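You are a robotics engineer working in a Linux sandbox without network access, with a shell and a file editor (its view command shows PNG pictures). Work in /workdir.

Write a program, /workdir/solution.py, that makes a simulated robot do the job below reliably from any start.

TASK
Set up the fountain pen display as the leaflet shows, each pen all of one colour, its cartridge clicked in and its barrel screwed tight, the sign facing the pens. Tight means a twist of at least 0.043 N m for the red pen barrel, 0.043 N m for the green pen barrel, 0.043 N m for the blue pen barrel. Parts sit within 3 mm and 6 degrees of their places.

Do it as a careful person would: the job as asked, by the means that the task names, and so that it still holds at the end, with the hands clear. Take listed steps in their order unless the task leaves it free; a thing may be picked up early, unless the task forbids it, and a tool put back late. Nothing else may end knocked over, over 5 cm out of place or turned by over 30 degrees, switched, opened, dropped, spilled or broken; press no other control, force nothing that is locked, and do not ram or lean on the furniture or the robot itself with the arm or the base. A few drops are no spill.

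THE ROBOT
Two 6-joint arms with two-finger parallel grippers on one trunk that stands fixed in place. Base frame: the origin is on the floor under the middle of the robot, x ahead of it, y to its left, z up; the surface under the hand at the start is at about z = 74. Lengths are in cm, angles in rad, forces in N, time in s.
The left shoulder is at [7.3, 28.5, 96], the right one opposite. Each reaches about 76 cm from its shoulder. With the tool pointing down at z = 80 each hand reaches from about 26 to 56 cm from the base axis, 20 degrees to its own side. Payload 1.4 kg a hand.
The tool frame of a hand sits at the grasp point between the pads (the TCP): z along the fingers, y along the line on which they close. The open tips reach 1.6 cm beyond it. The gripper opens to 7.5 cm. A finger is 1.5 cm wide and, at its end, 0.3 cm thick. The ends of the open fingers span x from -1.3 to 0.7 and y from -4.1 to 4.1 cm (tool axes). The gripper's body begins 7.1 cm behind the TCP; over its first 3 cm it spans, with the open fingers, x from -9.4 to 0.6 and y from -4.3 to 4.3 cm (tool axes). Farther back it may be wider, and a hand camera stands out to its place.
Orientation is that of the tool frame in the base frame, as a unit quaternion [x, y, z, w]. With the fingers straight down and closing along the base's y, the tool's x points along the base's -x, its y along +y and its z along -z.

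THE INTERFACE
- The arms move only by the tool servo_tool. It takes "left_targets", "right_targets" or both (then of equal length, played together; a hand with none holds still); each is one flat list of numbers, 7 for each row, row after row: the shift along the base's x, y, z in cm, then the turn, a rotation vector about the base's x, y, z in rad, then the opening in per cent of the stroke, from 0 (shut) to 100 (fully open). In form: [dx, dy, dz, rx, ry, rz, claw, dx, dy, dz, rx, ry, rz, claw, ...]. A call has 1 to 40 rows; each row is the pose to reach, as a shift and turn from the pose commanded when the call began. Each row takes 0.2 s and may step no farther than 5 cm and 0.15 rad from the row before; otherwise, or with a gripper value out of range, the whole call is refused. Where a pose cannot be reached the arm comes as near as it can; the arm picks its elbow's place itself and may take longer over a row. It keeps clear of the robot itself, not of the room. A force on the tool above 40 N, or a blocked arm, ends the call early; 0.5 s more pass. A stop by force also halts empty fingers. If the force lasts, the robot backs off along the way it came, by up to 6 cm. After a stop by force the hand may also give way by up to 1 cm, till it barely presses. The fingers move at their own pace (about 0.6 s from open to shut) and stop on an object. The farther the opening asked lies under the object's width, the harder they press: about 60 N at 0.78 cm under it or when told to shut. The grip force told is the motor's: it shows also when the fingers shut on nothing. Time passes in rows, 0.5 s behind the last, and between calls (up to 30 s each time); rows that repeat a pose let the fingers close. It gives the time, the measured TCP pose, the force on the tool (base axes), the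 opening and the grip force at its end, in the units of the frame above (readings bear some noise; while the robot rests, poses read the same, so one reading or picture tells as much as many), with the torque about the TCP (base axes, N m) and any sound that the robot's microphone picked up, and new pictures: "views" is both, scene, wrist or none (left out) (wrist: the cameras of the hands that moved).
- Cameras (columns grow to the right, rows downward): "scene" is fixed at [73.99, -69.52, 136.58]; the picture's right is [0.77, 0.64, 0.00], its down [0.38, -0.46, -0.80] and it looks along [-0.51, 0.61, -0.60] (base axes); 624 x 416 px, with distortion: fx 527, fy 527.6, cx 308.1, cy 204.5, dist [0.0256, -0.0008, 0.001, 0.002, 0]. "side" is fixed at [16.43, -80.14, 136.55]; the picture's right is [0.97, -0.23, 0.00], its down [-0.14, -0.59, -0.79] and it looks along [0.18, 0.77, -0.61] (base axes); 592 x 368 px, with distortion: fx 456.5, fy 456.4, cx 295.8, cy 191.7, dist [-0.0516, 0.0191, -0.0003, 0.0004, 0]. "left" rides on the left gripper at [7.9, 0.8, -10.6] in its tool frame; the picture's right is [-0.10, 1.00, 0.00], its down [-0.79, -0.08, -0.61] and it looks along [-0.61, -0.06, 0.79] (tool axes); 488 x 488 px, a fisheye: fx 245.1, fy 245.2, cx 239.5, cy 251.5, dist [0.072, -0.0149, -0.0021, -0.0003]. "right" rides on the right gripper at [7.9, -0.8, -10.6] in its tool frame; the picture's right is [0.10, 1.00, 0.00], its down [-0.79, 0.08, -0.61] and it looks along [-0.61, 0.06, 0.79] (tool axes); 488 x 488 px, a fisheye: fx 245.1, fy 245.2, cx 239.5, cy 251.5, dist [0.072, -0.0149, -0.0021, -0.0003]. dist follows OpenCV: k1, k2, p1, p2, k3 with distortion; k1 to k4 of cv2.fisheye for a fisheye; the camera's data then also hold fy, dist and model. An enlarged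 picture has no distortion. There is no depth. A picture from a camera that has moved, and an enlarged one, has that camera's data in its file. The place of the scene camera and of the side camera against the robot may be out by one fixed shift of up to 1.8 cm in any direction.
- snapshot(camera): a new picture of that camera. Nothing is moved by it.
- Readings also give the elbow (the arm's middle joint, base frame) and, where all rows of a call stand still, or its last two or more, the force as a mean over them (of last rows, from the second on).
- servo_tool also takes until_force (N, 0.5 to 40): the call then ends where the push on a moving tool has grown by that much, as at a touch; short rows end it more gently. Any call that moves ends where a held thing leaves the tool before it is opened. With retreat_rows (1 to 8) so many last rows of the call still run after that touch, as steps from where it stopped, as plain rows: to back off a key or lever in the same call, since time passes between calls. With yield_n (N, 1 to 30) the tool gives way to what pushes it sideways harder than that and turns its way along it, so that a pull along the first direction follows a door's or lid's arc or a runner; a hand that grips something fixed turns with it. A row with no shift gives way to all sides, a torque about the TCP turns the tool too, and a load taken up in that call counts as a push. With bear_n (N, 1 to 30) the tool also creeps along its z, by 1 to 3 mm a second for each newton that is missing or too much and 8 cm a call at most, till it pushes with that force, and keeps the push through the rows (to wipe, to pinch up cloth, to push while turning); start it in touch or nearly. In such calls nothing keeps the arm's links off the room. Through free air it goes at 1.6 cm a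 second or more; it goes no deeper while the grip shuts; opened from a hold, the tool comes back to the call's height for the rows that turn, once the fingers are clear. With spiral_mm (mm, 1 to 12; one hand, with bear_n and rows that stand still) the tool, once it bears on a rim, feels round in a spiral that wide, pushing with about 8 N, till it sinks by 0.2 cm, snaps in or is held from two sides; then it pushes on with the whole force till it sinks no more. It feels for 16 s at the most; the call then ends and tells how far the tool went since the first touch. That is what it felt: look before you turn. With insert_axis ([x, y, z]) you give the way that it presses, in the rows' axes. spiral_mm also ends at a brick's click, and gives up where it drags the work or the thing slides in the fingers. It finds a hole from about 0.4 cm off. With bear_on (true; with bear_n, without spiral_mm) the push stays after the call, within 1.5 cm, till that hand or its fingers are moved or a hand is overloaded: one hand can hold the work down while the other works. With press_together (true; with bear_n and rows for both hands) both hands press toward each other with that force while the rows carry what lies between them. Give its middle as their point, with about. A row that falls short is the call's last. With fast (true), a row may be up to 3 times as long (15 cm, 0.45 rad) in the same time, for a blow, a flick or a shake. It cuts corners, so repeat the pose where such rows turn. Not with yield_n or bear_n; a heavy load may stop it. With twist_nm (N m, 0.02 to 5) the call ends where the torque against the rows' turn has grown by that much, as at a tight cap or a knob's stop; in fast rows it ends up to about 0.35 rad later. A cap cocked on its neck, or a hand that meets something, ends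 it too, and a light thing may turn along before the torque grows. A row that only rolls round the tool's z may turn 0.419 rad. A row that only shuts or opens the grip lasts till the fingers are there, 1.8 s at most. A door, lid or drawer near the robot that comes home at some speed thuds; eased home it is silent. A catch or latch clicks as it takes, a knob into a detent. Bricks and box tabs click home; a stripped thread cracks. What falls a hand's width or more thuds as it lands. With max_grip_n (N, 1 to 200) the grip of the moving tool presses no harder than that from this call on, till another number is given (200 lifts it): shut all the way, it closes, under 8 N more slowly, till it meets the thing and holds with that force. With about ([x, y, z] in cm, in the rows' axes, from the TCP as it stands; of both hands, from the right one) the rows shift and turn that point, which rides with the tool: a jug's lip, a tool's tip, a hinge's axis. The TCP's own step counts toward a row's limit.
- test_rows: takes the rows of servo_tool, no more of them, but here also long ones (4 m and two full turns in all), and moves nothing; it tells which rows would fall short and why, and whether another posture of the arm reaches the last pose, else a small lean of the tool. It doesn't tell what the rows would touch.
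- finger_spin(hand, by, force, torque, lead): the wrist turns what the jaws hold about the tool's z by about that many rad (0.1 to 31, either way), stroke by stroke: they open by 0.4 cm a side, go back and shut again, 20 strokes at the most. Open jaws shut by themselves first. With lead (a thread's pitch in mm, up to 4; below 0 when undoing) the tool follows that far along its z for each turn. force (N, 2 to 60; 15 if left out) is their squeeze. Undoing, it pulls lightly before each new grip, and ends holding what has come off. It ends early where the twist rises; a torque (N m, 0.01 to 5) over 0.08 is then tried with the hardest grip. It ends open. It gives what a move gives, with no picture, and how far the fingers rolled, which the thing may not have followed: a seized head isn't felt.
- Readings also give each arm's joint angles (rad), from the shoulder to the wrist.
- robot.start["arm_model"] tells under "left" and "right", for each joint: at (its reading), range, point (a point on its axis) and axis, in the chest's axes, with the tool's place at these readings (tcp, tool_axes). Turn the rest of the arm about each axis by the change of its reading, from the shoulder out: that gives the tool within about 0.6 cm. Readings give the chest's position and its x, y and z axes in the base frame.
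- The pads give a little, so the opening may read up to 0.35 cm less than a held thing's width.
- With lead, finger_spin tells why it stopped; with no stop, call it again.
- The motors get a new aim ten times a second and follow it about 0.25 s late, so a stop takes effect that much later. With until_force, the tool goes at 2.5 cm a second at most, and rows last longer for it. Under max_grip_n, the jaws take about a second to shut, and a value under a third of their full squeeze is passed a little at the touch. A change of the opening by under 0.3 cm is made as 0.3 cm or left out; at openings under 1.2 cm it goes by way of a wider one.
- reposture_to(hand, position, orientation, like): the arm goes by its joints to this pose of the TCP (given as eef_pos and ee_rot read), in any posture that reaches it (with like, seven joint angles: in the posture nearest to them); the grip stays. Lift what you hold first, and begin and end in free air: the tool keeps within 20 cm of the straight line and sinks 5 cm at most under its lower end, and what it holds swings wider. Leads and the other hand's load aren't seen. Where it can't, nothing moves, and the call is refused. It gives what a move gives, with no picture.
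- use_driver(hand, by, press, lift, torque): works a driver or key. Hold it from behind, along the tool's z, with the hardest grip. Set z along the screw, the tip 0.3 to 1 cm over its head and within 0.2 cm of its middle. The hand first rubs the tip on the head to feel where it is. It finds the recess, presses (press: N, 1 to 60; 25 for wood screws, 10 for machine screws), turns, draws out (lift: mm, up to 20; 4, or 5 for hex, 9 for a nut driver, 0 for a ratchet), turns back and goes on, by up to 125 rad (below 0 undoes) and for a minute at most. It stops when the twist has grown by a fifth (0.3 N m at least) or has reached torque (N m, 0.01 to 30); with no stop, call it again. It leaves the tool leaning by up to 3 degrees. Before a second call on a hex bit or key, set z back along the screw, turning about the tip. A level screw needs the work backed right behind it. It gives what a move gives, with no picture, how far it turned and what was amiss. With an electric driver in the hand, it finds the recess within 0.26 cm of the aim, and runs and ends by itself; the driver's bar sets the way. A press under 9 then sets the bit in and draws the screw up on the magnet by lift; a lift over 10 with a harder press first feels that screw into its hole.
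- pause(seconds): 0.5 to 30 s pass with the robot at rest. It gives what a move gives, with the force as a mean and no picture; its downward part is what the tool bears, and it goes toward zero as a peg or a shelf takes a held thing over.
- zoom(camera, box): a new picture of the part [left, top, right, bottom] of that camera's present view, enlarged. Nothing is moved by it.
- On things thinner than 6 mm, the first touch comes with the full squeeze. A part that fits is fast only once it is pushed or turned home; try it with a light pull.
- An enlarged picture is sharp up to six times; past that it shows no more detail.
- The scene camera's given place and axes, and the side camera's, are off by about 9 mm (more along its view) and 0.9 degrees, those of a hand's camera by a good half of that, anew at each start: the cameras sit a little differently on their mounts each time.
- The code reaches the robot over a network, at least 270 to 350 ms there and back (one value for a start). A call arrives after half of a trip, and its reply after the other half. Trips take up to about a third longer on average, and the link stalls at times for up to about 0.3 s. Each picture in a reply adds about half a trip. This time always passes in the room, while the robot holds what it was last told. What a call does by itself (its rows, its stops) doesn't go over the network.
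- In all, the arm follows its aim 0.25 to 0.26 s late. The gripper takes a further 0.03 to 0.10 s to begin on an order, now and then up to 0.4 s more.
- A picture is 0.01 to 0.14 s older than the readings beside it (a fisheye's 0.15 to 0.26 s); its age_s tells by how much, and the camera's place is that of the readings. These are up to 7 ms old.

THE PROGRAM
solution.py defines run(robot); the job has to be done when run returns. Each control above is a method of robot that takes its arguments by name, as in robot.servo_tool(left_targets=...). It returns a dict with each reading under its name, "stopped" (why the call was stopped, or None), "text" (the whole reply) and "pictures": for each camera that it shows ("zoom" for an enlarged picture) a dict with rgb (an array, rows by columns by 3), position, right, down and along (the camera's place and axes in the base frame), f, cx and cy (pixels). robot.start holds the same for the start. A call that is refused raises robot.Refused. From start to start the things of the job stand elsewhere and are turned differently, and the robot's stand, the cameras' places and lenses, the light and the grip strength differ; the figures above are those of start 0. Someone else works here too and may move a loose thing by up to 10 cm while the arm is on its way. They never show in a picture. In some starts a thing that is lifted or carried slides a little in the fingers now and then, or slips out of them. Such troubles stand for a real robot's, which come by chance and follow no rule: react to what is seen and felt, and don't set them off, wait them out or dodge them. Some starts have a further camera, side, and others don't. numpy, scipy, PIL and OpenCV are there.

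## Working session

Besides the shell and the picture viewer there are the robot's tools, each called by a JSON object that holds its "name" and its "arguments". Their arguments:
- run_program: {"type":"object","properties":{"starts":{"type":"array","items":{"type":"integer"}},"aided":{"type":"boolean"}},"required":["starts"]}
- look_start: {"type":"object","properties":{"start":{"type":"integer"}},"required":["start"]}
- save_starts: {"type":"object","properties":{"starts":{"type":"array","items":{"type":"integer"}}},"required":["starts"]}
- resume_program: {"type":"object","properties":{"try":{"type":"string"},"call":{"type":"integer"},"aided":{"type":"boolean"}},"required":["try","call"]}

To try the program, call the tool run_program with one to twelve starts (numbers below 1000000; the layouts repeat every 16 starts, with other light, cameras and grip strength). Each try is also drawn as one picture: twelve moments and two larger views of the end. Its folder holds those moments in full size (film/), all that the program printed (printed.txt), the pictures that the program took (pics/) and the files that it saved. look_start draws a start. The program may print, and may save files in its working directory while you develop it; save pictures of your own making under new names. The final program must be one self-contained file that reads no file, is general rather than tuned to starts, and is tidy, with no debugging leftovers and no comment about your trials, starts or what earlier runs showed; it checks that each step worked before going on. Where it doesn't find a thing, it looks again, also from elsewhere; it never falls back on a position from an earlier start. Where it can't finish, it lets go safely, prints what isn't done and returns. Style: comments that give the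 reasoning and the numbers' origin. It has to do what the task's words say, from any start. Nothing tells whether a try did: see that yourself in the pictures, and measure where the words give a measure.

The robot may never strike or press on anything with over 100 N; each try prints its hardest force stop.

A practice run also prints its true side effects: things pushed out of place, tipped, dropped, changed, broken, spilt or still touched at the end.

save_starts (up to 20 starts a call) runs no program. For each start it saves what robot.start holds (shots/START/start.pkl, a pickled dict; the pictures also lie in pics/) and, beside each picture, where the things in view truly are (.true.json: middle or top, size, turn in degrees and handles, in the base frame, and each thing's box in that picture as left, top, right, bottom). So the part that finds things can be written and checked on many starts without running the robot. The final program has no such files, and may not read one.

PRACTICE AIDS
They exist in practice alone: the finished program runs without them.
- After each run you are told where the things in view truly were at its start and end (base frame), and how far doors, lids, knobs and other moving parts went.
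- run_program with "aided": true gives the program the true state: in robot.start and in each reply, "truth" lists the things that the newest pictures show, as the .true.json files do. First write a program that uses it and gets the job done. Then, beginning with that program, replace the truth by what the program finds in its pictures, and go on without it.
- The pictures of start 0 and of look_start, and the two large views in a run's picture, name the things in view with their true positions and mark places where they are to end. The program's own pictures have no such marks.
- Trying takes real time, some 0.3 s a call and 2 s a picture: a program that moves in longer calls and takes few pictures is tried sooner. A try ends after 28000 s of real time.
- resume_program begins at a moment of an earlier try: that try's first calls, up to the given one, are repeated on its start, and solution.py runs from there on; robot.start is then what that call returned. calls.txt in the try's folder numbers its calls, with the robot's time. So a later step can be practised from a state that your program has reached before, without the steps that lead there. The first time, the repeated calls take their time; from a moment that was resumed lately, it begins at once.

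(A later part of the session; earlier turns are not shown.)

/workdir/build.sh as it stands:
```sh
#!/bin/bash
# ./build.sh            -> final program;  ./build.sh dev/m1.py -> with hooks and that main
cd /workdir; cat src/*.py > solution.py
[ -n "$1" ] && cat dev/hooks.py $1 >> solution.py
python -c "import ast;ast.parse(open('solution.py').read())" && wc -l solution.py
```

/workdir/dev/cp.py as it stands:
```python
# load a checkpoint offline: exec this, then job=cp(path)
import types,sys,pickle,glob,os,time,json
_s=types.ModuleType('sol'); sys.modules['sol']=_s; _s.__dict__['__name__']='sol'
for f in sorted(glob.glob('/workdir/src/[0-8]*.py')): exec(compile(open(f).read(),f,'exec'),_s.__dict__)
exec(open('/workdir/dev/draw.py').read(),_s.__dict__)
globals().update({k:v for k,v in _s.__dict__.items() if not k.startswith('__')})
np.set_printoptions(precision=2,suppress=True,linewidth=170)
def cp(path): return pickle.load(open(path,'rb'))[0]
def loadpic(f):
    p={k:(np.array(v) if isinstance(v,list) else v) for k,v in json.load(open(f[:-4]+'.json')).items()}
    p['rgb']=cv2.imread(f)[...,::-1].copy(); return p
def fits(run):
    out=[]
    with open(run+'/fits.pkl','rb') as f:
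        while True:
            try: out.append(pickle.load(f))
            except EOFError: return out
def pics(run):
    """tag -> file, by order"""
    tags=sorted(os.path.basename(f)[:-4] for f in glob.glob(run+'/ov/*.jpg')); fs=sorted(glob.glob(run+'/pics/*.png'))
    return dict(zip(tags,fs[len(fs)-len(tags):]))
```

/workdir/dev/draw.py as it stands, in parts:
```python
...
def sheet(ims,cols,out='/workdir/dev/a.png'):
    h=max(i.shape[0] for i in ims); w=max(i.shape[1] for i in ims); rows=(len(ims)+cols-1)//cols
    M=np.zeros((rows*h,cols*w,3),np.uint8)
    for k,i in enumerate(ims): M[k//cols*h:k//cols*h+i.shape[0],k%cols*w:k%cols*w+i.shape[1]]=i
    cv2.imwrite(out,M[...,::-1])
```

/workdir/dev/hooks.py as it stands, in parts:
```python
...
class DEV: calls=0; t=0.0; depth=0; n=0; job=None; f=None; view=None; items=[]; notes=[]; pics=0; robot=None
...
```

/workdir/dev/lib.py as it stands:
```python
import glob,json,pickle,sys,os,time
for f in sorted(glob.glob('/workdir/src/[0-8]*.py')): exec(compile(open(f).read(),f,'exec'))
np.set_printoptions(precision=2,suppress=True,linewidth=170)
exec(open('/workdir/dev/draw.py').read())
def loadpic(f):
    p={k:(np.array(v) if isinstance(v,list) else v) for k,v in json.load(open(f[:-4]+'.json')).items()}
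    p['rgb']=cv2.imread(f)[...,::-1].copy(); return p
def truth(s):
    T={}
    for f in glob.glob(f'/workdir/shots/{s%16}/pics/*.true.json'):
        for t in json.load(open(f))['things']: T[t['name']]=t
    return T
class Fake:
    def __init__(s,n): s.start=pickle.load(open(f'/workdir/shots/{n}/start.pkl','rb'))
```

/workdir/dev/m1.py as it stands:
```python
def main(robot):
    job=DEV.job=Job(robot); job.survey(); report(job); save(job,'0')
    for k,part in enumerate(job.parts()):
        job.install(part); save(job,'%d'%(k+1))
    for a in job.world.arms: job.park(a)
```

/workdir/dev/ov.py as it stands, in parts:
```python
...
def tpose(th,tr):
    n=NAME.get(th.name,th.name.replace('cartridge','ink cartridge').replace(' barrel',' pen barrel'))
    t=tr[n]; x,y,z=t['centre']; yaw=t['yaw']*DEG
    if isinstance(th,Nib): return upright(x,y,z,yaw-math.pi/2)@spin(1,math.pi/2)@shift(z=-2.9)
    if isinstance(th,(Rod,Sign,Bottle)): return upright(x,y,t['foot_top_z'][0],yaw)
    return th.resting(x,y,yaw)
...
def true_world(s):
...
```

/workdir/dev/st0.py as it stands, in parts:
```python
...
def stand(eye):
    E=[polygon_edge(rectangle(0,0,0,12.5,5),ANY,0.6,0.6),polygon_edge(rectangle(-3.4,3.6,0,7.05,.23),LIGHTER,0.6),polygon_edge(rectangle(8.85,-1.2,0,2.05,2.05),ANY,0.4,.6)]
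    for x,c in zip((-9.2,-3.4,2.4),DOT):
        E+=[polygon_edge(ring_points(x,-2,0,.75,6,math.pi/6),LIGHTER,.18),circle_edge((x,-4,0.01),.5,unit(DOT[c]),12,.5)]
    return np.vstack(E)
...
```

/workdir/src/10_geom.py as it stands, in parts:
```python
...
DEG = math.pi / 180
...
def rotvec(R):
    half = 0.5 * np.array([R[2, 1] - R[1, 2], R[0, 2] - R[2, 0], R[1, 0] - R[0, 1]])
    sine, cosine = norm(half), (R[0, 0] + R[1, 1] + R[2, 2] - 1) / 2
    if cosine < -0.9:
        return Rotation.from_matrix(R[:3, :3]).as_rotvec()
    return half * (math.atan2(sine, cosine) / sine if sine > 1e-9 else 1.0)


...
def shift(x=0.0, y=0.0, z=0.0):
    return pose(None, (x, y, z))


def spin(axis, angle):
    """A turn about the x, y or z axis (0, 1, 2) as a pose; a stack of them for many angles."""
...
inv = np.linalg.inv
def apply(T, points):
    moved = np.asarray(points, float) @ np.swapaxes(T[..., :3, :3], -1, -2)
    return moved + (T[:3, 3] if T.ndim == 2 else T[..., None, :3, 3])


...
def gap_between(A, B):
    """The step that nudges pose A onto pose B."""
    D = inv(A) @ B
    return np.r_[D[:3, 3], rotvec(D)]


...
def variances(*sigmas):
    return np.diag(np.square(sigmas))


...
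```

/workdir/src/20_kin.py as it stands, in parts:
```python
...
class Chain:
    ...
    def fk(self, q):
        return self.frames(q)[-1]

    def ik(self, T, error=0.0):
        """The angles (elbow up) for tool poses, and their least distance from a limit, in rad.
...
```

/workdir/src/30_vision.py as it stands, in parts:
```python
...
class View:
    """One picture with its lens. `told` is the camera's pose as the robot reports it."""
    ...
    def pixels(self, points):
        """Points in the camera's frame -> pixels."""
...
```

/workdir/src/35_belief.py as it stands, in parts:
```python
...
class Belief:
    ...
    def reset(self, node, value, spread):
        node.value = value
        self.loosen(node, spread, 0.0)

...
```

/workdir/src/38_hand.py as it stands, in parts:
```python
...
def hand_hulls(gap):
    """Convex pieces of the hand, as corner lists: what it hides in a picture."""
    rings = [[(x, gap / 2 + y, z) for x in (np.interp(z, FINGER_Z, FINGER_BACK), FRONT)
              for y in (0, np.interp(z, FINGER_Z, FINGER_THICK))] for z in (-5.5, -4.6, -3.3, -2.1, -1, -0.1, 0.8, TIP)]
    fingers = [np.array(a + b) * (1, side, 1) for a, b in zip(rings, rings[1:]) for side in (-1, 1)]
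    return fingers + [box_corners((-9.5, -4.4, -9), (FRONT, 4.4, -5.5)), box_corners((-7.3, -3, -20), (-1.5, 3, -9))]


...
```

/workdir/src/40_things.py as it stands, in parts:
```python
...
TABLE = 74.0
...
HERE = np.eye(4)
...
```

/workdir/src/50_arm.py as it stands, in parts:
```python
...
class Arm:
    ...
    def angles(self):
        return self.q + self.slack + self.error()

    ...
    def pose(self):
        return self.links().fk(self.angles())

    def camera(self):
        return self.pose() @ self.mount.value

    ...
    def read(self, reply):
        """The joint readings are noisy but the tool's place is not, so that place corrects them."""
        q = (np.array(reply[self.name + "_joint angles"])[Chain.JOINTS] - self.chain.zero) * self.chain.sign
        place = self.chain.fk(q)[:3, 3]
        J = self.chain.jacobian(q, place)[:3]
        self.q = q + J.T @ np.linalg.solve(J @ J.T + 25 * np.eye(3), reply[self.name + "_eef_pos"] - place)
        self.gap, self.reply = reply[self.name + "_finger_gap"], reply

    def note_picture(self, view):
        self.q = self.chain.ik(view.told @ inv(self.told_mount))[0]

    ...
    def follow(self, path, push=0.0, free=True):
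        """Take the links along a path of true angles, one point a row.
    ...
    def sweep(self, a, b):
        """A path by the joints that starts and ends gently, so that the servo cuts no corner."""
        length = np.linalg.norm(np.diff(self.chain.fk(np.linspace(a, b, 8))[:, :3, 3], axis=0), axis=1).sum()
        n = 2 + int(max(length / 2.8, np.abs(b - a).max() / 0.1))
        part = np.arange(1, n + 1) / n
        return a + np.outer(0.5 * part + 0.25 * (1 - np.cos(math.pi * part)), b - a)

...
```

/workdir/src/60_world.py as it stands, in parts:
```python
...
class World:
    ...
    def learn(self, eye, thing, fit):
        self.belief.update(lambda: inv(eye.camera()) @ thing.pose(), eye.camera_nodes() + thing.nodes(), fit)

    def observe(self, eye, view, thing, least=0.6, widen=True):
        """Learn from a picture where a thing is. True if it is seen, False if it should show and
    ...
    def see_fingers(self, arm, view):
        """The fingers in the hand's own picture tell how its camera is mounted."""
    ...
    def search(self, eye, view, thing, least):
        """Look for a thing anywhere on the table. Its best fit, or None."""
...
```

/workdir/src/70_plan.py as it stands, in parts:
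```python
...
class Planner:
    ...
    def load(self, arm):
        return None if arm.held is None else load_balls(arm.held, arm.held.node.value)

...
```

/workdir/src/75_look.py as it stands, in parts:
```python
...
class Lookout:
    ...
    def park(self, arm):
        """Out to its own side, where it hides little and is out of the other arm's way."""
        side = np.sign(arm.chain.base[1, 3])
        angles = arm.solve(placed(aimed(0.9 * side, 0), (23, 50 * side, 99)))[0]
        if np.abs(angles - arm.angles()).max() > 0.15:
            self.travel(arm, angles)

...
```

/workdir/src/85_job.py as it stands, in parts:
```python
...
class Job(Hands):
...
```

View /workdir/dev/a.png

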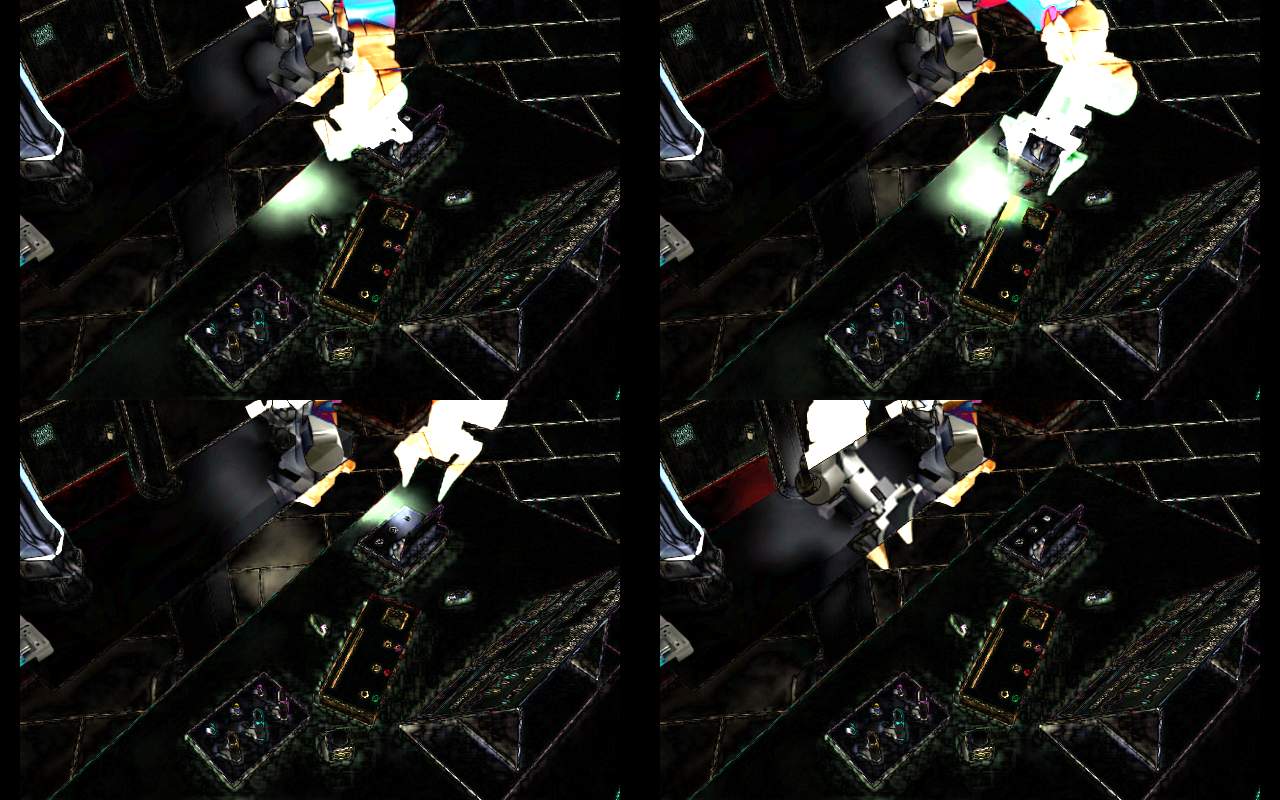

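```bash
cd /workdir && cat > dev/an12.py <<'E'
exec(open('/workdir/dev/cp.py').read())
exec(open('/workdir/dev/ov.py').read().split('\n',1)[1].split('def fitfree')[0])
def truth(s):
    T={}
    for f in glob.glob(f'/workdir/shots/{s%16}/pics/*.true.json'):
        for t in json.load(open(f))['things']: T[t['name']]=t
    return T
run='/workdir/runs/023_start4'
job=cp(run+'/cp_0.pkl'); w=job.world; arm=w.arms[0]; tr=truth(4)
out=pickle.load(open('dev/an10.pkl','rb'))
th={t.name:t for t in w.things}
G=tpose(w.stand,tr)@inv(w.stand.pose())
for t in (w.nib_holder,w.barrel_holder): print(gap_between(G@t.pose(),tpose(t,tr)))
for tag,n,q,f in out:
    if f.agree<0.94: continue
    T=G@th[n].pose()@inv(f.T)@inv(arm.mount.value); told=arm.chain.fk(q)
    R=spin(2,q[0])[:3,:3].T
    qt=arm.chain.ik(T)[0]
    print(tag,'q',q.round(2),'tcp',told[:3,3].round(0),'err rad/tan/z',R@(T-told)[:3,3],'rot',R@rotvec(T[:3,:3]@told[:3,:3].T)/DEG,'dq',(qt-q)/DEG)
c=arm.chain; print(c.base,c.out,c.upper,c.fore,c.neck,c.tool,c.bend); c=w.arms[1].chain; print(c.base,c.out,c.upper,c.fore,c.neck,c.tool,c.bend); print(arm.told_mount, w.arms[1].told_mount)
E
python dev/an12.py
```

```text
[ 0.03 -0.1   0.02  0.   -0.    0.01]
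[ 0.03 -0.05  0.02  0.   -0.    0.  ]
0012_left q [-0.61  0.9   0.58  1.39 -0.03 -0.09] tcp [46.  2. 96.] err rad/tan/z [-1.72 -0.42 -0.53] rot [-1.44  6.78 -0.08] dq [  0.01  10.56 -19.45  15.67   1.43  -0.2 ]
0013_left q [-0.61  0.91  0.58  1.39 -0.03 -0.09] tcp [46.  2. 96.] err rad/tan/z [-1.83 -0.49 -0.58] rot [-1.37  6.68 -0.15] dq [ -0.1    7.56 -13.36  12.49   1.35  -0.23]
0015_left q [-0.04  0.44  1.2   1.4  -0.04 -1.62] tcp [ 46.  25. 100.] err rad/tan/z [ 0.01  0.51 -0.47] rot [-1.64  6.5   1.77] dq [ 1.36  7.07 -9.65  9.12  1.54 -0.48]
0017_left q [ 0.02  0.43  1.45  1.15 -0.02 -1.57] tcp [47. 27. 94.] err rad/tan/z [ 0.    0.25 -0.55] rot [-1.37  6.47  1.69] dq [ 0.87  6.26 -8.17  8.4   1.27 -0.89]
0020_left q [-0.38  0.91  0.75  1.05  0.7   1.06] tcp [55.  2. 95.] err rad/tan/z [-1.85 -0.59 -1.13] rot [-1.25  6.83 -0.2 ] dq [-0.29  2.87 -4.03  7.51  1.14 -0.74]
0020_left q [-0.38  0.91  0.75  1.05  0.7   1.06] tcp [55.  2. 95.] err rad/tan/z [-1.99 -0.49 -0.98] rot [-1.29  6.86  0.17] dq [-0.19  1.97 -2.68  6.86  1.07 -1.08]
0021_left q [-0.38  0.91  0.75  1.05  0.7   1.06] tcp [55.  2. 95.] err rad/tan/z [-1.91 -0.54 -1.06] rot [-1.22  7.02 -0.01] dq [-0.26  2.82 -4.15  7.74  1.05 -0.92]
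0023_left q [-0.92  0.62  1.18  0.96 -0.47 -1.01] tcp [39. -7. 95.] err rad/tan/z [-1.03  2.09 -1.15] rot [-1.24  6.61  1.43] dq [ 2.93  4.95 -7.09  8.25  1.5   1.19]
0025_left q [ 0.01  0.34  1.58  1.1  -0.03 -1.55] tcp [45. 26. 94.] err rad/tan/z [ 0.05  0.16 -0.53] rot [-1.24  6.46  1.49] dq [ 0.74  6.11 -7.52  7.89  1.15 -0.82]
0027_left q [-1.26  0.45  1.54  0.88 -0.79 -1.36] tcp [27. -9. 94.] err rad/tan/z [-1.11  2.26 -1.06] rot [-1.01  6.49  2.34] dq [ 3.38  4.   -4.82  6.52  1.03  1.16]
0027_left q [-1.26  0.45  1.54  0.88 -0.79 -1.36] tcp [27. -9. 94.] err rad/tan/z [-1.75  2.59 -1.07] rot [-1.46  5.93  1.04] dq [ 4.16  1.21 -0.61  2.73  1.96  3.8 ]
[[ 1.    0.    0.    6.02]
 [-0.    1.    0.   29.99]
 [ 0.    0.    1.   96.  ]
 [ 0.    0.    0.    1.  ]] 2.0012230166361977 26.401085204968375 25.218051074577513 7.4036371609467055 [ 4.4   0.   16.62] -0.2402811378215275
[[  1.     0.     0.     6.  ]
 [ -0.     1.     0.   -30.01]
 [  0.     0.     1.    96.  ]
 [  0.     0.     0.     1.  ]] 1.9961183095328279 26.403918269832605 25.228117250401386 7.4078553174429755 [ 4.39 -0.   16.63] -0.24024654602149842
[[ -0.1   -0.79  -0.61   7.86]
 [  1.    -0.08  -0.06   0.76]
 [ -0.    -0.61   0.79 -10.54]
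 [  0.     0.     0.     1.  ]] [[  0.1   -0.79  -0.61   7.97]
 [  1.     0.08   0.06  -0.69]
 [ -0.    -0.61   0.79 -10.68]
 [  0.     0.     0.     1.  ]]
```

```bash
cd /workdir && for s in 0 5 8 9 10; do echo == $s; awk '/CHECKPOINT 0/{exit} {print}' runs/023_start$s/log.txt | grep -E "calibrate|(left|right) (sees|MISSES) (stand|nib holder|barrel holder)|rows at" | sed 's/  */ /g;s/\[ /[/g;s/ \]/]/g;s/ miss mm.*//' | awk '/rows at/{p=$0; sub(/.*at/,"at",p); next} /calibrate/{print; next} {if($1!=last){print $0, p; p=""}; last=$1}' | cut -c1-130; done
```

```text
== 0
 11 8 > calibrate left
 13 20 left MISSES stand 0.53/318 at [38.6 -1.8 95.3]
 14 20 left sees barrel holder 1.00/29 su 0.9 d [-0. 0.2 -0.2] r [-0. -0. -0.] 
 16 28 left sees nib holder 0.94/212 su 1.7 d [3.4 -4.6 -1.1] r [-0.2 -0.7 -0.2] at [39.8 23. 99.1]
 17 28 left sees nib holder 0.94/212 su 4.1 d [0.5 -0.2 1.4] r [0.2 -0.1 0.] 
 19 33 left sees nib holder 0.96/218 su 1.5 d [0.2 -1.7 -1.6] r [-0.1 -0.3 0.2] at [30.1 20. 93.9]
 20 33 left sees nib holder 0.98/226 su 2.5 d [0.2 0. 0.2] r [-0. -0. 0.] 
 22 42 left sees stand 1.00/272 su 2.0 d [0.4 1.9 1.4] r [-0.1 -0.1 -0.2] at [44.5 -1.8 93.3]
 23 42 left sees barrel holder 0.87/157 su 1.4 d [0.3 0.2 0.] r [-0.1 -0. 0.] 
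 23 42 > calibrate right
 26 55 right sees stand 1.00/314 su 1.4 d [1.7 9.4 0.5] r [-1. -2.7 -1.9] at [36.9 -9.7 96.]
 27 55 right sees stand 1.00/315 su 3.4 d [0.5 0.4 0.3] r [0. 0. -0.] 
 29 62 right MISSES barrel holder 0.68/199 at [29.5 -24.8 97.]
 30 62 right sees barrel holder 0.91/198 su 4.4 d [0.5 0.4 0.4] r [-0. -0.1 0.1] 
 32 66 right sees barrel holder 1.00/115 su 1.1 d [-2.2 -0.7 -0.5] r [-0.2 0.3 -0.] at [29.8 -38.4 96.1]
 33 66 right sees barrel holder 0.99/124 su 1.8 d [0.2 0.4 -0.2] r [0. -0. -0.] 
 36 80 right sees stand 1.00/300 su 2.2 d [0.1 2.4 0.9] r [0.1 0.1 -0.1] at [44.4 -10. 93.8]
 37 80 right sees nib holder 0.96/246 su 2.5 d [0.1 -0.2 0.] r [-0. -0. 0.] 
== 5
 11 7 > calibrate left
 13 19 left MISSES stand 0.44/318 at [44.1 2.6 95.4]
 14 19 left sees barrel holder 0.98/72 su 2.0 d [0. 0.2 -0.1] r [0.1 -0. -0.] 
 16 27 left MISSES nib holder 0.29/213 at [46.5 28.3 98.7]
 17 27 left sees nib holder 0.96/211 su 4.7 d [0.6 -0. 1.] r [0.4 -0.1 0.1] 
 19 32 left sees nib holder 0.93/227 su 2.8 d [-1.3 -0.4 -3.7] r [-0.1 -0.1 0.1] at [29.5 22.1 95.8]
 20 32 left sees nib holder 0.98/227 su 4.5 d [0.4 0.5 0.2] r [0.1 0. -0.] 
 22 39 left sees stand 1.00/245 su 1.5 d [2.7 -0.2 -0.3] r [0.4 0.1 0.1] at [48.8 3.9 93.5]
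 23 39 left sees barrel holder 1.00/133 su 2.5 d [0.4 0.2 -0.] r [-0. -0. 0.1] 
 23 39 > calibrate right
 26 53 right MISSES stand 0.27/318 at [41.6 -3.4 96.]
 27 53 right sees stand 0.97/318 su 2.9 d [0.3 0.3 0.1] r [-0.1 -0.1 -0.] 
 29 60 right sees barrel holder 0.92/201 su 0.9 d [3.3 1.4 -0.4] r [0.4 0.2 -0.1] at [43.9 -19.6 96.9]
 30 60 right sees barrel holder 0.98/201 su 0.7 d [0.8 0.6 0.7] r [0. -0.1 0.1] 
 32 69 right sees barrel holder 1.00/118 su 0.8 d [-0.1 -0.6 -1.1] r [0.1 -0.1 -0.1] at [44.3 -26.1 96.3]
 33 69 right sees barrel holder 1.00/127 su 2.6 d [0.2 0.4 -0.1] r [-0. -0. 0.] 
 35 73 right sees stand 1.00/318 su 1.1 d [-1.2 0.2 -0.1] r [0.2 -0.1 -0.1] at [49.1 -15.2 96.3]
 36 73 right sees nib holder 0.85/47 su 1.7 d [0.1 0.1 0.] r [0. 0. 0.] 
== 8
 11 7 > calibrate left
 13 19 left MISSES stand 0.17/315 at [50.6 0.9 93.9]
 14 19 left sees stand 1.00/318 su 1.2 d [0. 0.1 0.1] r [-0. 0. -0.] 
 16 25 left sees nib holder 0.99/195 su 1.6 d [1. -1.5 2.1] r [-0.1 0.2 -0.5] at [41.5 21.6 97.9]
 17 25 left sees nib holder 0.97/195 su 4.6 d [0.3 0. 1.] r [-0.1 -0.2 -0.1] 
 19 34 left sees nib holder 1.00/224 su 1.3 d [0.2 -0.6 -0.2] r [0. 0.1 -0.1] at [46.7 32. 94.]
 20 34 left sees nib holder 0.98/224 su 3.4 d [0.3 0.1 0.6] r [-0. -0. 0.] 
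 22 38 left sees stand 1.00/318 su 1.6 d [4.1 2.1 0.] r [0.6 0.1 0.1] at [54.7 14.8 96.4]
 23 38 left sees barrel holder 1.00/104 su 2.8 d [0.4 0.3 0.3] r [-0.1 -0.1 0.] 
 23 38 > calibrate right
 26 52 right sees stand 1.00/307 su 0.5 d [9.5 2.6 6.9] r [-0.3 1.1 1.] at [51.1 -2.7 94.]
 27 52 right sees nib holder 0.97/50 su 1.0 d [0. 0. -0.] r [-0. -0. 0.] 
 29 58 right sees barrel holder 0.96/210 su 0.9 d [2.2 -2.8 -2.4] r [-0.2 0.4 -0.1] at [33.7 -16.5 97.4]
 30 58 right sees barrel holder 0.92/210 su 3.4 d [0.4 0.1 0.9] r [-0. 0. 0.1] 
 32 67 right sees barrel holder 1.00/138 su 2.3 d [2.9 -3.2 -2.3] r [0.1 -0.7 -0.1] at [39.4 -26.5 93.2]
 33 67 right sees barrel holder 1.00/137 su 3.4 d [0.4 0.3 -0.1] r [-0. 0. -0.] 
 35 71 right sees stand 1.00/318 su 1.7 d [-0.5 2.9 2.8] r [-0. 0.1 0.1] at [54.6 -16.5 96.3]
 36 71 right MISSES nib holder 0.72/54 
== 9
 10 8 > calibrate left
 12 19 left sees stand 0.99/315 su 1.2 d [-3.1 -1.2 -1.1] r [0.5 0.3 -4.4] at [39.2 -2.2 96.4]
 13 19 left sees barrel holder 0.82/59 su 1.4 d [0.6 -0.5 0.8] r [0. 0.1 0.1] 
 15 26 left sees nib holder 0.99/226 su 1.4 d [0.7 0.7 -1.8] r [0.2 -0.1 0.] at [45.6 15.9 97.9]
 16 26 left sees nib holder 0.94/226 su 5.0 d [0.4 0.3 0.7] r [0.2 -0.2 -0.1] 
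 18 31 left sees nib holder 1.00/214 su 1.2 d [1.3 -0.2 1.4] r [-0.2 -0. -0.2] at [52.8 22.8 94.4]
 19 31 left sees nib holder 0.92/214 su 4.4 d [0.4 -0. 1.] r [0. -0. 0.] 
 22 43 left sees stand 1.00/318 su 0.8 d [0.8 1.5 0.8] r [-0.1 -0.2 -0.1] at [44.8 5.6 92.9]
 23 43 left sees barrel holder 0.95/181 su 1.0 d [0.2 -0.3 -0.1] r [0. 0. 0.] 
 23 43 > calibrate right
 26 56 right MISSES stand 0.32/313 at [37.5 -11.8 96.4]
 27 56 right MISSES nib holder 0.73/63 
 29 63 right MISSES barrel holder 0.29/206 at [46.5 -26. 97.2]
 30 63 right sees barrel holder 0.91/201 su 2.1 d [0.8 0.5 0.8] r [0.2 0.2 0.2] 
 32 68 right MISSES barrel holder 0.82/178 at [50.5 -35.2 93.1]
 35 82 right sees stand 1.00/318 su 2.9 d [-6.1 -0.2 -1.] r [0.7 -0.8 0.1] at [48. -17.3 96.1]
 36 82 right MISSES nib holder 0.30/16 
 38 91 right sees stand 0.97/306 su 4.8 d [6.5 5.5 -1.7] r [1.2 1.1 -0.4] at [36.9 -3. 93.]
 39 91 right sees barrel holder 0.94/104 su 1.7 d [-0.3 0.1 -0.7] r [-0.1 -0. -0.] 
== 10
 10 7 > calibrate left
 12 17 left MISSES stand 0.33/318 at [42.7 17.5 95.6]
 13 17 left sees nib holder 0.99/38 su 1.6 d [0.2 -0.3 0.1] r [-0. -0. -0.] 
 15 23 left sees nib holder 0.98/226 su 2.9 d [9.8 -4.8 -4.3] r [-1. 0.1 0.2] at [42.4 32. 97.3]
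 16 23 left MISSES stand 0.31/16 
 18 28 left MISSES nib holder 0.32/150 at [41.6 44.9 96.6]
 19 28 left sees nib holder 1.00/163 su 2.6 d [0.3 -0.1 0.5] r [0. 0.1 0.] 
 22 41 left sees stand 1.00/273 su 2.5 d [3.3 3.5 0.5] r [-0.6 0. -0.] at [47.8 18.8 93.3]
 23 41 left sees barrel holder 0.97/139 su 1.7 d [0.8 -0.2 -0.] r [0.1 0. 0.1] 
 23 41 > calibrate right
 26 56 right MISSES stand 0.34/291 at [45.8 12.6 94.]
 28 60 right MISSES barrel holder 0.69/98 at [50. -13.2 94.2]
 30 61 right MISSES barrel holder 0.75/106 at [49.3 -13.1 95.9]
 32 65 right MISSES stand 0.25/292 at [45.6 12.9 93.9]
 33 65 right sees nib holder 0.97/132 su 1.9 d [0. 0.2 -0.1] r [-0. 0. -0.] 
 35 69 right sees stand 1.00/300 su 1.2 d [1.4 -0.5 -0.7] r [0.2 0.4 0.2] at [48.1 5. 93.5]
 36 69 right sees nib holder 0.98/204 su 3.6 d [0.4 0.6 -0.] r [0. 0.1 0.1] 
 38 74 right sees barrel holder 1.00/124 su 2.1 d [3.4 -2.5 -0.3] r [-0.3 -0.6 0.2] at [41.1 -7.2 94.1]
 39 74 right sees barrel holder 1.00/133 su 2.5 d [0.2 -0. 0.4] r [-0. 0. -0.] 
 41 80 right sees stand 0.99/318 su 1.4 d [-0. -2.9 -1.] r [0.4 0. -0.1] at [36.3 13.8 93.8]
 42 80 right sees nib holder 0.88/69 su 1.9 d [0.1 0.1 -0.1] r [0. -0. 0.] 
```

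```bash
cd /workdir && cat > dev/m2.py <<'E'
def main(robot):
    job=DEV.job=Job(robot); w=job.world; arm=w.arms[0]
    job.planner.unexplored=[(HERE,(14,-70,TABLE),(90,70,85))]
    job.park(w.arms[1])
    qA=np.array([-0.61,0.75,0.7,1.42,0,0]); L=[]
    def var(j,vals):
        for v in vals:
            q=qA.copy(); q[j]=v; L.append(q)
    L.append(qA)
    var(0,(-0.3,-0.45,-0.61,-0.8,-1.0,-0.8,-0.61))
    var(5,(-0.5,-1.0,-1.5,-0.75,0,0.5,1.0,1.4,0))
    var(4,(-0.3,-0.6,0,0.3,0.6,0))
    for a,b in ((0.9,0.5),(0.6,0.95),(0.45,1.2),(0.3,1.4),(0.1,1.6),(0.45,1.2),(0.75,0.7)):
        q=qA.copy(); q[1:4]=a,b,2.87-a-b; L.append(q)
    var(3,(1.1,0.8,1.42))
    rec=[]
    for q in L:
        arm.follow(arm.sweep(arm.angles(),q))
        p=robot.snapshot(camera='left')['pictures']['left']
        rec.append((arm.q.copy(),p,{k:v for k,v in arm.reply.items() if k.startswith('chest') or k.startswith('left')}))
    pickle.dump(rec,open('rec.pkl','wb'))
E
./build.sh dev/m2.py
```

```text
2439 solution.py
```

{"name": "run_program", "arguments": {"starts": [4]}}

```text
start 4: the program ran to its end; ended at 86 s after 67 calls; force stops 0; side effects: none; picture: runs/024_start4/film.png
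truly, at the start (base frame, cm): wooden pen stand middle [53.5, -2.1, 76.0], turned 103.0 degrees; red nib unit middle [46.0, 15.9, 74.7], turned 162.0 degrees; green nib unit middle [40.2, -1.4, 74.7], turned 71.0 degrees; blue nib unit middle [59.0, 22.6, 74.7], turned 149.0 degrees; header sign middle [45.4, 27.5, 80.6], turned -93.0 degrees; square ink bottle middle [59.1, -20.0, 76.8], turned -41.0 degrees; red ink cartridge middle [41.4, -31.2, 76.9], turned -97.0 degrees; red pen barrel middle [48.0, -26.8, 80.2], turned -97.0 degrees; green ink cartridge middle [42.7, -20.9, 76.9], turned -97.0 degrees; green pen barrel middle [48.7, -21.6, 80.2], turned -97.0 degrees; blue ink cartridge middle [42.1, -26.0, 76.9], turned -97.0 degrees; blue pen barrel middle [47.4, -32.0, 80.2], turned -97.0 degrees; nib holder middle [41.7, 27.7, 75.9], turned -93.0 degrees; barrel holder middle [45.0, -26.4, 75.8], turned -97.0 degrees
truly, at the end (base frame, cm): wooden pen stand middle [53.5, -2.1, 76.0], turned 103.0 degrees; red nib unit middle [46.0, 15.9, 74.7], turned 162.0 degrees; green nib unit middle [40.2, -1.4, 74.7], turned 71.0 degrees; blue nib unit middle [59.0, 22.6, 74.7], turned 149.0 degrees; header sign middle [45.4, 27.5, 80.6], turned -93.0 degrees; square ink bottle middle [59.1, -20.0, 76.8], turned -41.0 degrees; red ink cartridge middle [41.4, -31.2, 76.9], turned -97.0 degrees; red pen barrel middle [48.0, -26.8, 80.2], turned -97.0 degrees; green ink cartridge middle [42.7, -20.9, 76.9], turned -97.0 degrees; green pen barrel middle [48.7, -21.6, 80.2], turned -97.0 degrees; blue ink cartridge middle [42.1, -26.0, 76.9], turned -97.0 degrees; blue pen barrel middle [47.4, -32.0, 80.2], turned -97.0 degrees; nib holder middle [41.7, 27.7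, 75.9], turned -93.0 degrees; fountain pen leaflet middle [77.6, 9.2, 87.3], turned -99.0 degrees; barrel holder middle [45.0, -26.4, 75.8], turned -97.0 degrees
calls 67 pics 33 t 86 cpu 0
```

```bash
cd /workdir && cat > dev/an13.py <<'E'
exec(open('/workdir/dev/ov.py').read())
s=4; run='/workdir/runs/024_start4'
w=true_world(s); arm=w.arms[0]; w.see_fingers(arm,arm.lens)
rec=pickle.load(open(run+'/rec.pkl','rb')); out=[]
for q,p,rp in rec:
    v=View(p); arm.note_picture(v); w.belief.reset(arm.offset,np.array([0.8,0,0,6.7,1.3,-1])*DEG,variances(*[2*DEG]*6))
    w.belief.reset(arm.foot,arm.chain.base@shift(1,0,0),variances(1,1,1,.01,.01,.001))
    w.stand.known=False; f=w.search(arm,v,w.stand,0.8); w.stand.known=True
    if f is None: print('none',arm.q); continue
    w.learn(arm,w.stand,f); w.observe(arm,v,w.stand,0.8,False)
    ok=[w.observe(arm,v,t,0.8,False) for t in (w.nib_holder,w.barrel_holder)]
    T=arm.pose(); told=arm.chain.fk(arm.q); R=spin(2,arm.q[0])[:3,:3].T
    print('q',arm.q.round(2),'dq',(1e3*(arm.q-q)).round(0),'err',R@(T-told)[:3,3],'rot',R@rotvec(T[:3,:3]@told[:3,:3].T)/DEG,'%.2f'%f.agree,[int(bool(o)) for o in ok],rp.get('chest position'))
    out.append((arm.q.copy(),T))
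pickle.dump(out,open('dev/an13.pkl','wb'))
E
python dev/an13.py
```

```text
q [-0.61  0.74  0.72  1.4   0.   -0.  ] dq [ 0. -4.  6. -4.  1.  1.] err [-1.37  0.19 -0.69] rot [-1.22  6.26  0.29] 1.00 [1, 1] [0.01, -0.01, 96.0]
q [-0.29  0.75  0.7   1.4   0.01  0.01] dq [ 1. -3.  5. -3. -0.  0.] err [-1.34 -0.69 -0.69] rot [-1.31  6.47 -0.06] 1.00 [1, 1] [0.01, -0.01, 96.0]
q [-0.45  0.75  0.71  1.41 -0.    0.  ] dq [-0. -3.  8. -5.  1.  2.] err [-1.24  0.02 -0.67] rot [-1.35  6.24  0.45] 1.00 [1, 1] [0.01, -0.01, 96.0]
q [-0.61  0.75  0.71  1.41 -0.01 -0.  ] dq [-0. -0.  3. -3.  0.  1.] err [-1.26  0.57 -0.72] rot [-1.27  6.07  0.71] 1.00 [1, 1] [0.01, -0.01, 96.0]
q [-0.8   0.75  0.7   1.41  0.01  0.  ] dq [ 3. -3.  7. -4.  1.  2.] err [-1.19  1.34 -0.73] rot [-1.1   6.27  1.2 ] 1.00 [1, 1] [0.01, -0.01, 96.0]
q [-1.    0.75  0.7   1.42 -0.    0.  ] dq [ 3. -4. 14. -5.  2.  4.] err [-1.36  2.17 -0.72] rot [-1.01  6.25  1.67] 1.00 [1, 1] [0.01, -0.01, 96.0]
q [-0.8   0.75  0.72  1.41  0.    0.01] dq [ 2. -3.  8. -5.  0.  2.] err [-1.23  1.03 -0.66] rot [-1.05  6.17  0.78] 1.00 [1, 1] [0.01, -0.01, 96.0]
q [-0.61  0.75  0.71  1.41 -0.    0.  ] dq [ 2. -2.  5. -3.  1.  2.] err [-1.27  0.18 -0.71] rot [-1.24  6.04  0.26] 1.00 [1, 1] [0.01, -0.01, 96.0]
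q [-0.6   0.75  0.71  1.41  0.   -0.5 ] dq [ 0. -2.  4. -3.  0.  1.] err [-1.25  0.32 -0.71] rot [-1.06  6.29  0.38] 1.00 [1, 1] [0.01, -0.01, 96.0]
q [-0.61  0.75  0.71  1.41 -0.   -1.  ] dq [-0. -1.  1. -2. -1. -2.] err [-1.25  0.75 -0.87] rot [-1.26  6.51  0.57] 1.00 [1, 1] [0.01, -0.01, 96.0]
q [-0.61  0.75  0.69  1.42 -0.01 -1.5 ] dq [ -1.   5. -15.   2.  -1.  -0.] err [-1.23  0.8  -1.01] rot [-1.53  6.72  0.52] 1.00 [1, 1] [0.01, -0.01, 96.0]
q [-0.61  0.75  0.71  1.41  0.   -0.76] dq [-1. -3.  4. -4. -0. -0.] err [-1.22  0.7  -0.82] rot [-1.11  6.6   0.77] 1.00 [1, 1] [0.01, -0.01, 96.0]
q [-0.61  0.75  0.7   1.41 -0.    0.01] dq [ 1. -2.  5. -3. -0.  2.] err [-1.26  0.39 -0.72] rot [-1.23  6.09  0.67] 1.00 [1, 1] [0.01, -0.01, 96.0]
q [-0.61  0.75  0.7   1.41 -0.01  0.5 ] dq [ 1.  1.  0. -0.  3.  2.] err [-1.25  0.48 -0.81] rot [-1.62  6.23  0.7 ] 1.00 [1, 1] [0.01, -0.01, 96.0]
q [-0.61  0.75  0.69  1.41  0.01  1.  ] dq [ 3.  2. -3.  1.  2.  4.] err [-1.35  0.3  -1.02] rot [-1.51  5.95  0.67] 1.00 [1, 1] [0.01, -0.01, 96.0]
q [-0.61  0.76  0.69  1.42 -0.    1.41] dq [  6.   8. -10.   6.   0.   5.] err [-1.4  0.2 -1.2] rot [-1.62  6.07  0.62] 1.00 [1, 1] [0.01, -0.01, 96.0]
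q [-0.61  0.75  0.7   1.41 -0.01  0.01] dq [ 0. -3.  2. -4.  1.  3.] err [-1.26  0.37 -0.72] rot [-1.24  6.1   0.55] 0.99 [1, 1] [0.01, -0.01, 96.0]
q [-0.62  0.74  0.7   1.41 -0.3  -0.  ] dq [ 1. -5. 10. -4. -2.  1.] err [-1.11  0.45 -0.83] rot [-1.34  5.61  0.56] 1.00 [1, 1] [0.01, -0.01, 96.0]
q [-0.6   0.75  0.71  1.43 -0.6   0.  ] dq [ 0. -2.  5. -4.  1.  0.] err [-0.69  0.34 -0.8 ] rot [-1.35  5.22  0.27] 1.00 [1, 1] [0.01, -0.01, 96.0]
q [-0.61  0.75  0.7   1.41  0.    0.01] dq [ 1. -5. 11. -5.  1.  1.] err [-1.29  0.44 -0.71] rot [-1.15  6.04  0.67] 1.00 [1, 1] [0.01, -0.01, 96.0]
q [-0.61  0.75  0.72  1.41  0.3  -0.  ] dq [ 2. -2.  3. -2. -0.  1.] err [-1.17  0.47 -0.53] rot [-1.03  6.52  0.73] 1.00 [1, 1] [0.01, -0.01, 96.0]
q [-0.61  0.75  0.71  1.4   0.6   0.01] dq [ 2. -1.  4. -3.  1.  2.] err [-1.06  0.38 -0.45] rot [-0.93  6.93  0.54] 1.00 [0, 1] [0.01, -0.01, 96.0]
q [-0.61  0.75  0.71  1.41 -0.   -0.  ] dq [ 2. -3.  6. -4.  1.  2.] err [-1.18  0.41 -0.72] rot [-1.27  5.97  0.64] 1.00 [1, 1] [0.01, -0.01, 96.0]
q [-0.59  0.89  0.53  1.4  -0.    0.01] dq [ 1. -6. 11. -8. -0.  2.] err [-1.72 -0.67 -0.76] rot [-1.37  6.19 -0.12] 1.00 [1, 1] [0.01, -0.01, 96.0]
q [-0.62  0.62  0.94  1.39 -0.   -0.01] dq [ 2. -0.  2. -1.  1.  1.] err [-0.74  1.32 -0.5 ] rot [-1.09  6.2   1.52] 0.99 [1, 1] [0.01, -0.01, 96.0]
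q [-0.6   0.45  1.21  1.27 -0.01 -0.  ] dq [ 1. -1.  4. -2. -1.  2.] err [-0.68  1.27 -0.48] rot [-1.07  6.08  1.5 ] 1.00 [1, 1] [0.01, -0.01, 96.0]
q [-0.61  0.3   1.4   1.2   0.    0.  ] dq [ 2. -3.  7. -5.  2.  1.] err [-0.71  1.46 -0.49] rot [-1.01  6.02  1.75] 1.00 [1, 1] [0.01, -0.01, 96.0]
q [-0.61  0.1   1.6   1.19  0.01  0.01] dq [ 1. -1.  3. -2.  0.  2.] err [-0.66  1.29 -0.51] rot [-1.07  5.88  1.46] 0.99 [1, 1] [0.01, -0.01, 96.0]
q [-0.61  0.44  1.21  1.22 -0.    0.  ] dq [ 2. -0.  2. -1.  0.  2.] err [-0.71  1.49 -0.53] rot [-1.13  5.99  1.68] 1.00 [1, 1] [0.01, -0.01, 96.0]
q [-0.6   0.75  0.71  1.4  -0.    0.01] dq [ 1. -3.  7. -4.  2.  2.] err [-1.4   0.4  -0.71] rot [-1.34  6.26  0.63] 1.00 [1, 1] [0.01, -0.01, 96.0]
q [-0.61  0.75  0.7   1.1   0.01  0.  ] dq [ 1. -5. 13. -8. -0.  1.] err [-1.42  0.3  -1.52] rot [-1.44  6.52  0.32] 1.00 [0, 1] [0.01, -0.01, 96.0]
none [-0.61  0.75  0.71  0.79 -0.   -0.  ]
q [-0.61  0.75  0.71  1.4  -0.   -0.  ] dq [ 2. -2.  6. -4.  2.  1.] err [-1.39  0.48 -0.74] rot [-1.29  6.32  0.77] 1.00 [1, 1] [0.01, -0.01, 96.0]
```

```bash
cd /workdir && cat > dev/m2.py <<'E'
def main(robot):
    job=DEV.job=Job(robot); w=job.world; arm=w.arms[0]
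    job.planner.unexplored=[(HERE,(14,-70,TABLE),(90,70,85))]
    job.park(w.arms[1]); rec=[]
    for a,b in ((0.45,1.2),(0.62,0.94),(0.7,0.8),(0.89,0.53),(1.0,0.8),(0.45,1.2)):
        q=np.array([-0.6,a,b,2.87-a-b,0,0]); 
        if a==1.0: q[3]=0.7
        arm.follow(arm.sweep(arm.angles(),q))
        ps={c:robot.snapshot(camera=c)['pictures'][c] for c in('left','scene','side')}
        r=robot.pause(seconds=3); ps['late']=robot.snapshot(camera='left')['pictures']['left']
        rec.append((arm.q.copy(),ps,arm.reply['text']))
    pickle.dump(rec,open('rec.pkl','wb'))
E
./build.sh dev/m2.py
```

```text
2430 solution.py
```

{"name": "run_program", "arguments": {"starts": [4]}}

```text
start 4: the program ran to its end; ended at 49 s after 37 calls; force stops 0; side effects: none; picture: runs/025_start4/film.png
truly, at the start (base frame, cm): wooden pen stand middle [53.5, -2.1, 76.0], turned 103.0 degrees; red nib unit middle [46.0, 15.9, 74.7], turned 162.0 degrees; green nib unit middle [40.2, -1.4, 74.7], turned 71.0 degrees; blue nib unit middle [59.0, 22.6, 74.7], turned 149.0 degrees; header sign middle [45.4, 27.5, 80.6], turned -93.0 degrees; square ink bottle middle [59.1, -20.0, 76.8], turned -41.0 degrees; red ink cartridge middle [41.4, -31.2, 76.9], turned -97.0 degrees; red pen barrel middle [48.0, -26.8, 80.2], turned -97.0 degrees; green ink cartridge middle [42.7, -20.9, 76.9], turned -97.0 degrees; green pen barrel middle [48.7, -21.6, 80.2], turned -97.0 degrees; blue ink cartridge middle [42.1, -26.0, 76.9], turned -97.0 degrees; blue pen barrel middle [47.4, -32.0, 80.2], turned -97.0 degrees; nib holder middle [41.7, 27.7, 75.9], turned -93.0 degrees; barrel holder middle [45.0, -26.4, 75.8], turned -97.0 degrees
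truly, at the end (base frame, cm): wooden pen stand middle [53.5, -2.1, 76.0], turned 103.0 degrees; red nib unit middle [46.0, 15.9, 74.7], turned 162.0 degrees; green nib unit middle [40.2, -1.4, 74.7], turned 71.0 degrees; blue nib unit middle [59.0, 22.6, 74.7], turned 149.0 degrees; header sign middle [45.4, 27.5, 80.6], turned -93.0 degrees; square ink bottle middle [59.1, -20.0, 76.8], turned -41.0 degrees; red ink cartridge middle [41.4, -31.2, 76.9], turned -97.0 degrees; red pen barrel middle [48.0, -26.8, 80.2], turned -97.0 degrees; green ink cartridge middle [42.7, -20.9, 76.9], turned -97.0 degrees; green pen barrel middle [48.7, -21.6, 80.2], turned -97.0 degrees; blue ink cartridge middle [42.1, -26.0, 76.9], turned -97.0 degrees; blue pen barrel middle [47.4, -32.0, 80.2], turned -97.0 degrees; nib holder middle [41.7, 27.7, 75.9], turned -93.0 degrees; barrel holder middle [45.0, -26.4, 75.8], turned -97.0 degrees; fountain pen leaflet middle [77.6, 9.2, 87.3], turned -99.0 degrees
calls 37 pics 24 t 48 cpu 0
```

```bash
cd /workdir && cat > dev/an14.py <<'E'
exec(open('/workdir/dev/ov.py').read())
s=4; run=sorted(glob.glob('/workdir/runs/*_start4'))[-1]
w=true_world(s); arm=w.arms[0]; w.see_fingers(arm,arm.lens); e=w.fixed[0]
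rec=pickle.load(open(run+'/rec.pkl','rb')); ims=[]
for q,ps,text in rec:
  for key in ('late','left'):
    v=View(ps[key]); arm.note_picture(v); w.belief.reset(arm.offset,np.array([0.8,0,0,6.7,1.3,-1])*DEG,variances(*[2*DEG]*6))
    w.belief.reset(arm.foot,arm.chain.base@shift(1,0,0),variances(1,1,1,.01,.01,.001))
    w.stand.known=False; f=w.search(arm,v,w.stand,0.8); w.stand.known=True
    if f is None: print('none',arm.q); continue
    w.learn(arm,w.stand,f); w.observe(arm,v,w.stand,0.8,False)
    ok=[w.observe(arm,v,t,0.8,False) for t in (w.nib_holder,w.barrel_holder)]
    T=arm.pose(); told=arm.chain.fk(arm.q); R=spin(2,arm.q[0])[:3,:3].T
    print('q',arm.q.round(2),'err',R@(T-told)[:3,3],'rot',R@rotvec(T[:3,:3]@told[:3,:3].T)/DEG,'%.2f'%f.agree,ps['scene']['position'],ps['side']['position'])
  sv=View(ps['scene']); im=cv2.resize(sv.rgb.astype(np.uint8),None,fx=2,fy=2,interpolation=cv2.INTER_CUBIC)
  im=(255*(im/255)**0.6).astype(np.uint8)
  for h in hand_hulls(7.5)[:-1]:
      uv=sv.pixels(apply(inv(e.camera())@T,h))*2+0.5; cv2.polylines(im,[cv2.convexHull((16*uv).astype(np.int32))],True,(255,0,255),1,cv2.LINE_AA,4)
  c=(sv.pixels(apply(inv(e.camera())@T,np.array([[0,0,-3.]])))[0]*2).astype(int); y0=max(0,c[1]-130)
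  ims.append(im[y0:y0+260,c[0]-150:c[0]+150])
sheet(ims,3); print(rec[3][2])
a,b=(np.asarray(rec[k][1]['side']['rgb']).astype(int) for k in(0,3)); cv2.imwrite('dev/b.png',np.clip(np.abs(a-b)*4,0,255).astype(np.uint8))
E
python dev/an14.py
```

```text
q [-0.6   0.44  1.21  1.21  0.   -0.01] err [-0.68  1.28 -0.57] rot [-1.08  5.97  1.25] 0.99 [ 80.68 -52.88 159.62] [ 15.9    0.29 177.13]
q [-0.6   0.44  1.21  1.21  0.   -0.01] err [-0.66  1.28 -0.55] rot [-1.1   6.01  1.26] 0.99 [ 80.68 -52.88 159.62] [ 15.9    0.29 177.13]
q [-0.59  0.62  0.94  1.31  0.01  0.01] err [-0.78  1.3  -0.66] rot [-1.08  6.02  1.27] 0.99 [ 80.68 -52.88 159.62] [ 15.9    0.29 177.13]
q [-0.59  0.62  0.94  1.31  0.    0.01] err [-0.8   1.29 -0.66] rot [-1.07  5.98  1.26] 1.00 [ 80.68 -52.88 159.62] [ 15.9    0.29 177.13]
q [-0.6   0.69  0.81  1.36 -0.01  0.01] err [-1.17  0.9  -0.68] rot [-1.26  6.12  0.97] 1.00 [ 80.68 -52.88 159.62] [ 15.9    0.29 177.13]
q [-0.6   0.69  0.81  1.36 -0.01  0.01] err [-1.16  0.92 -0.68] rot [-1.29  6.15  0.99] 1.00 [ 80.68 -52.88 159.62] [ 15.9    0.29 177.13]
q [-0.6   0.88  0.55  1.4   0.    0.01] err [-1.8  -0.52 -0.75] rot [-1.28  6.39 -0.11] 1.00 [ 80.68 -52.88 159.62] [ 15.9    0.29 177.13]
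q [-0.6   0.88  0.55  1.4   0.    0.01] err [-1.81 -0.51 -0.77] rot [-1.29  6.33 -0.14] 1.00 [ 80.68 -52.88 159.62] [ 15.9    0.29 177.13]
q [-0.61  1.01  0.79  0.72  0.01  0.  ] err [-1.67 -0.36 -1.6 ] rot [-1.32  6.76 -0.15] 1.00 [ 80.68 -52.88 159.62] [ 15.9    0.29 177.13]
q [-0.61  1.01  0.79  0.72  0.01  0.  ] err [-1.67 -0.36 -1.56] rot [-1.32  6.73 -0.16] 0.99 [ 80.68 -52.88 159.62] [ 15.9    0.29 177.13]
q [-0.59  0.47  1.19  1.23  0.01 -0.  ] err [-0.71  1.27 -0.61] rot [-1.1   6.06  1.38] 1.00 [ 80.68 -52.88 159.62] [ 15.9    0.29 177.13]
q [-0.59  0.47  1.19  1.23  0.01 -0.  ] err [-0.71  1.27 -0.63] rot [-1.11  6.08  1.38] 1.00 [ 80.68 -52.88 159.62] [ 15.9    0.29 177.13]
time_s: 26.8
left_eef_pos: [46.38, 2.28, 97.96]
left_ee_rot: [0.296, 0.942, -0.046, 0.149]
left_wrist_force: [-2.0, 2.1, -1.5]
left_torque: [-0.05, -0.1, -0.04]
left_finger_gap: 7.51
left_grasp_force: 0.2
left_joint angles: [0.602, 0.883, 0.0, 0.543, 1.403, 1.571, -0.007]
left_elbow: [24.51, 17.29, 112.8]
right_eef_pos: [22.97, -49.91, 98.77]
right_ee_rot: [0.435, 0.9, 0.004, -0.004]
right_wrist_force: [-0.5, 0.3, -1.1]
right_torque: [0.02, 0.0, 0.01]
right_finger_gap: 7.51
right_grasp_force: 0.0
right_joint angles: [-0.873, 0.138, 0.0, 1.651, 1.365, 1.567, 0.03]
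right_elbow: [9.59, -34.29, 122.22]
left joints allow a turn about the tool's z of: [2.094, -2.094]
chest position: [0.01, -0.01, 96.0]
chest axes: [[1.0, 0.0, 0.0], [0.0, 1.0, 0.0], [0.0, 0.0, 1.0]]
```

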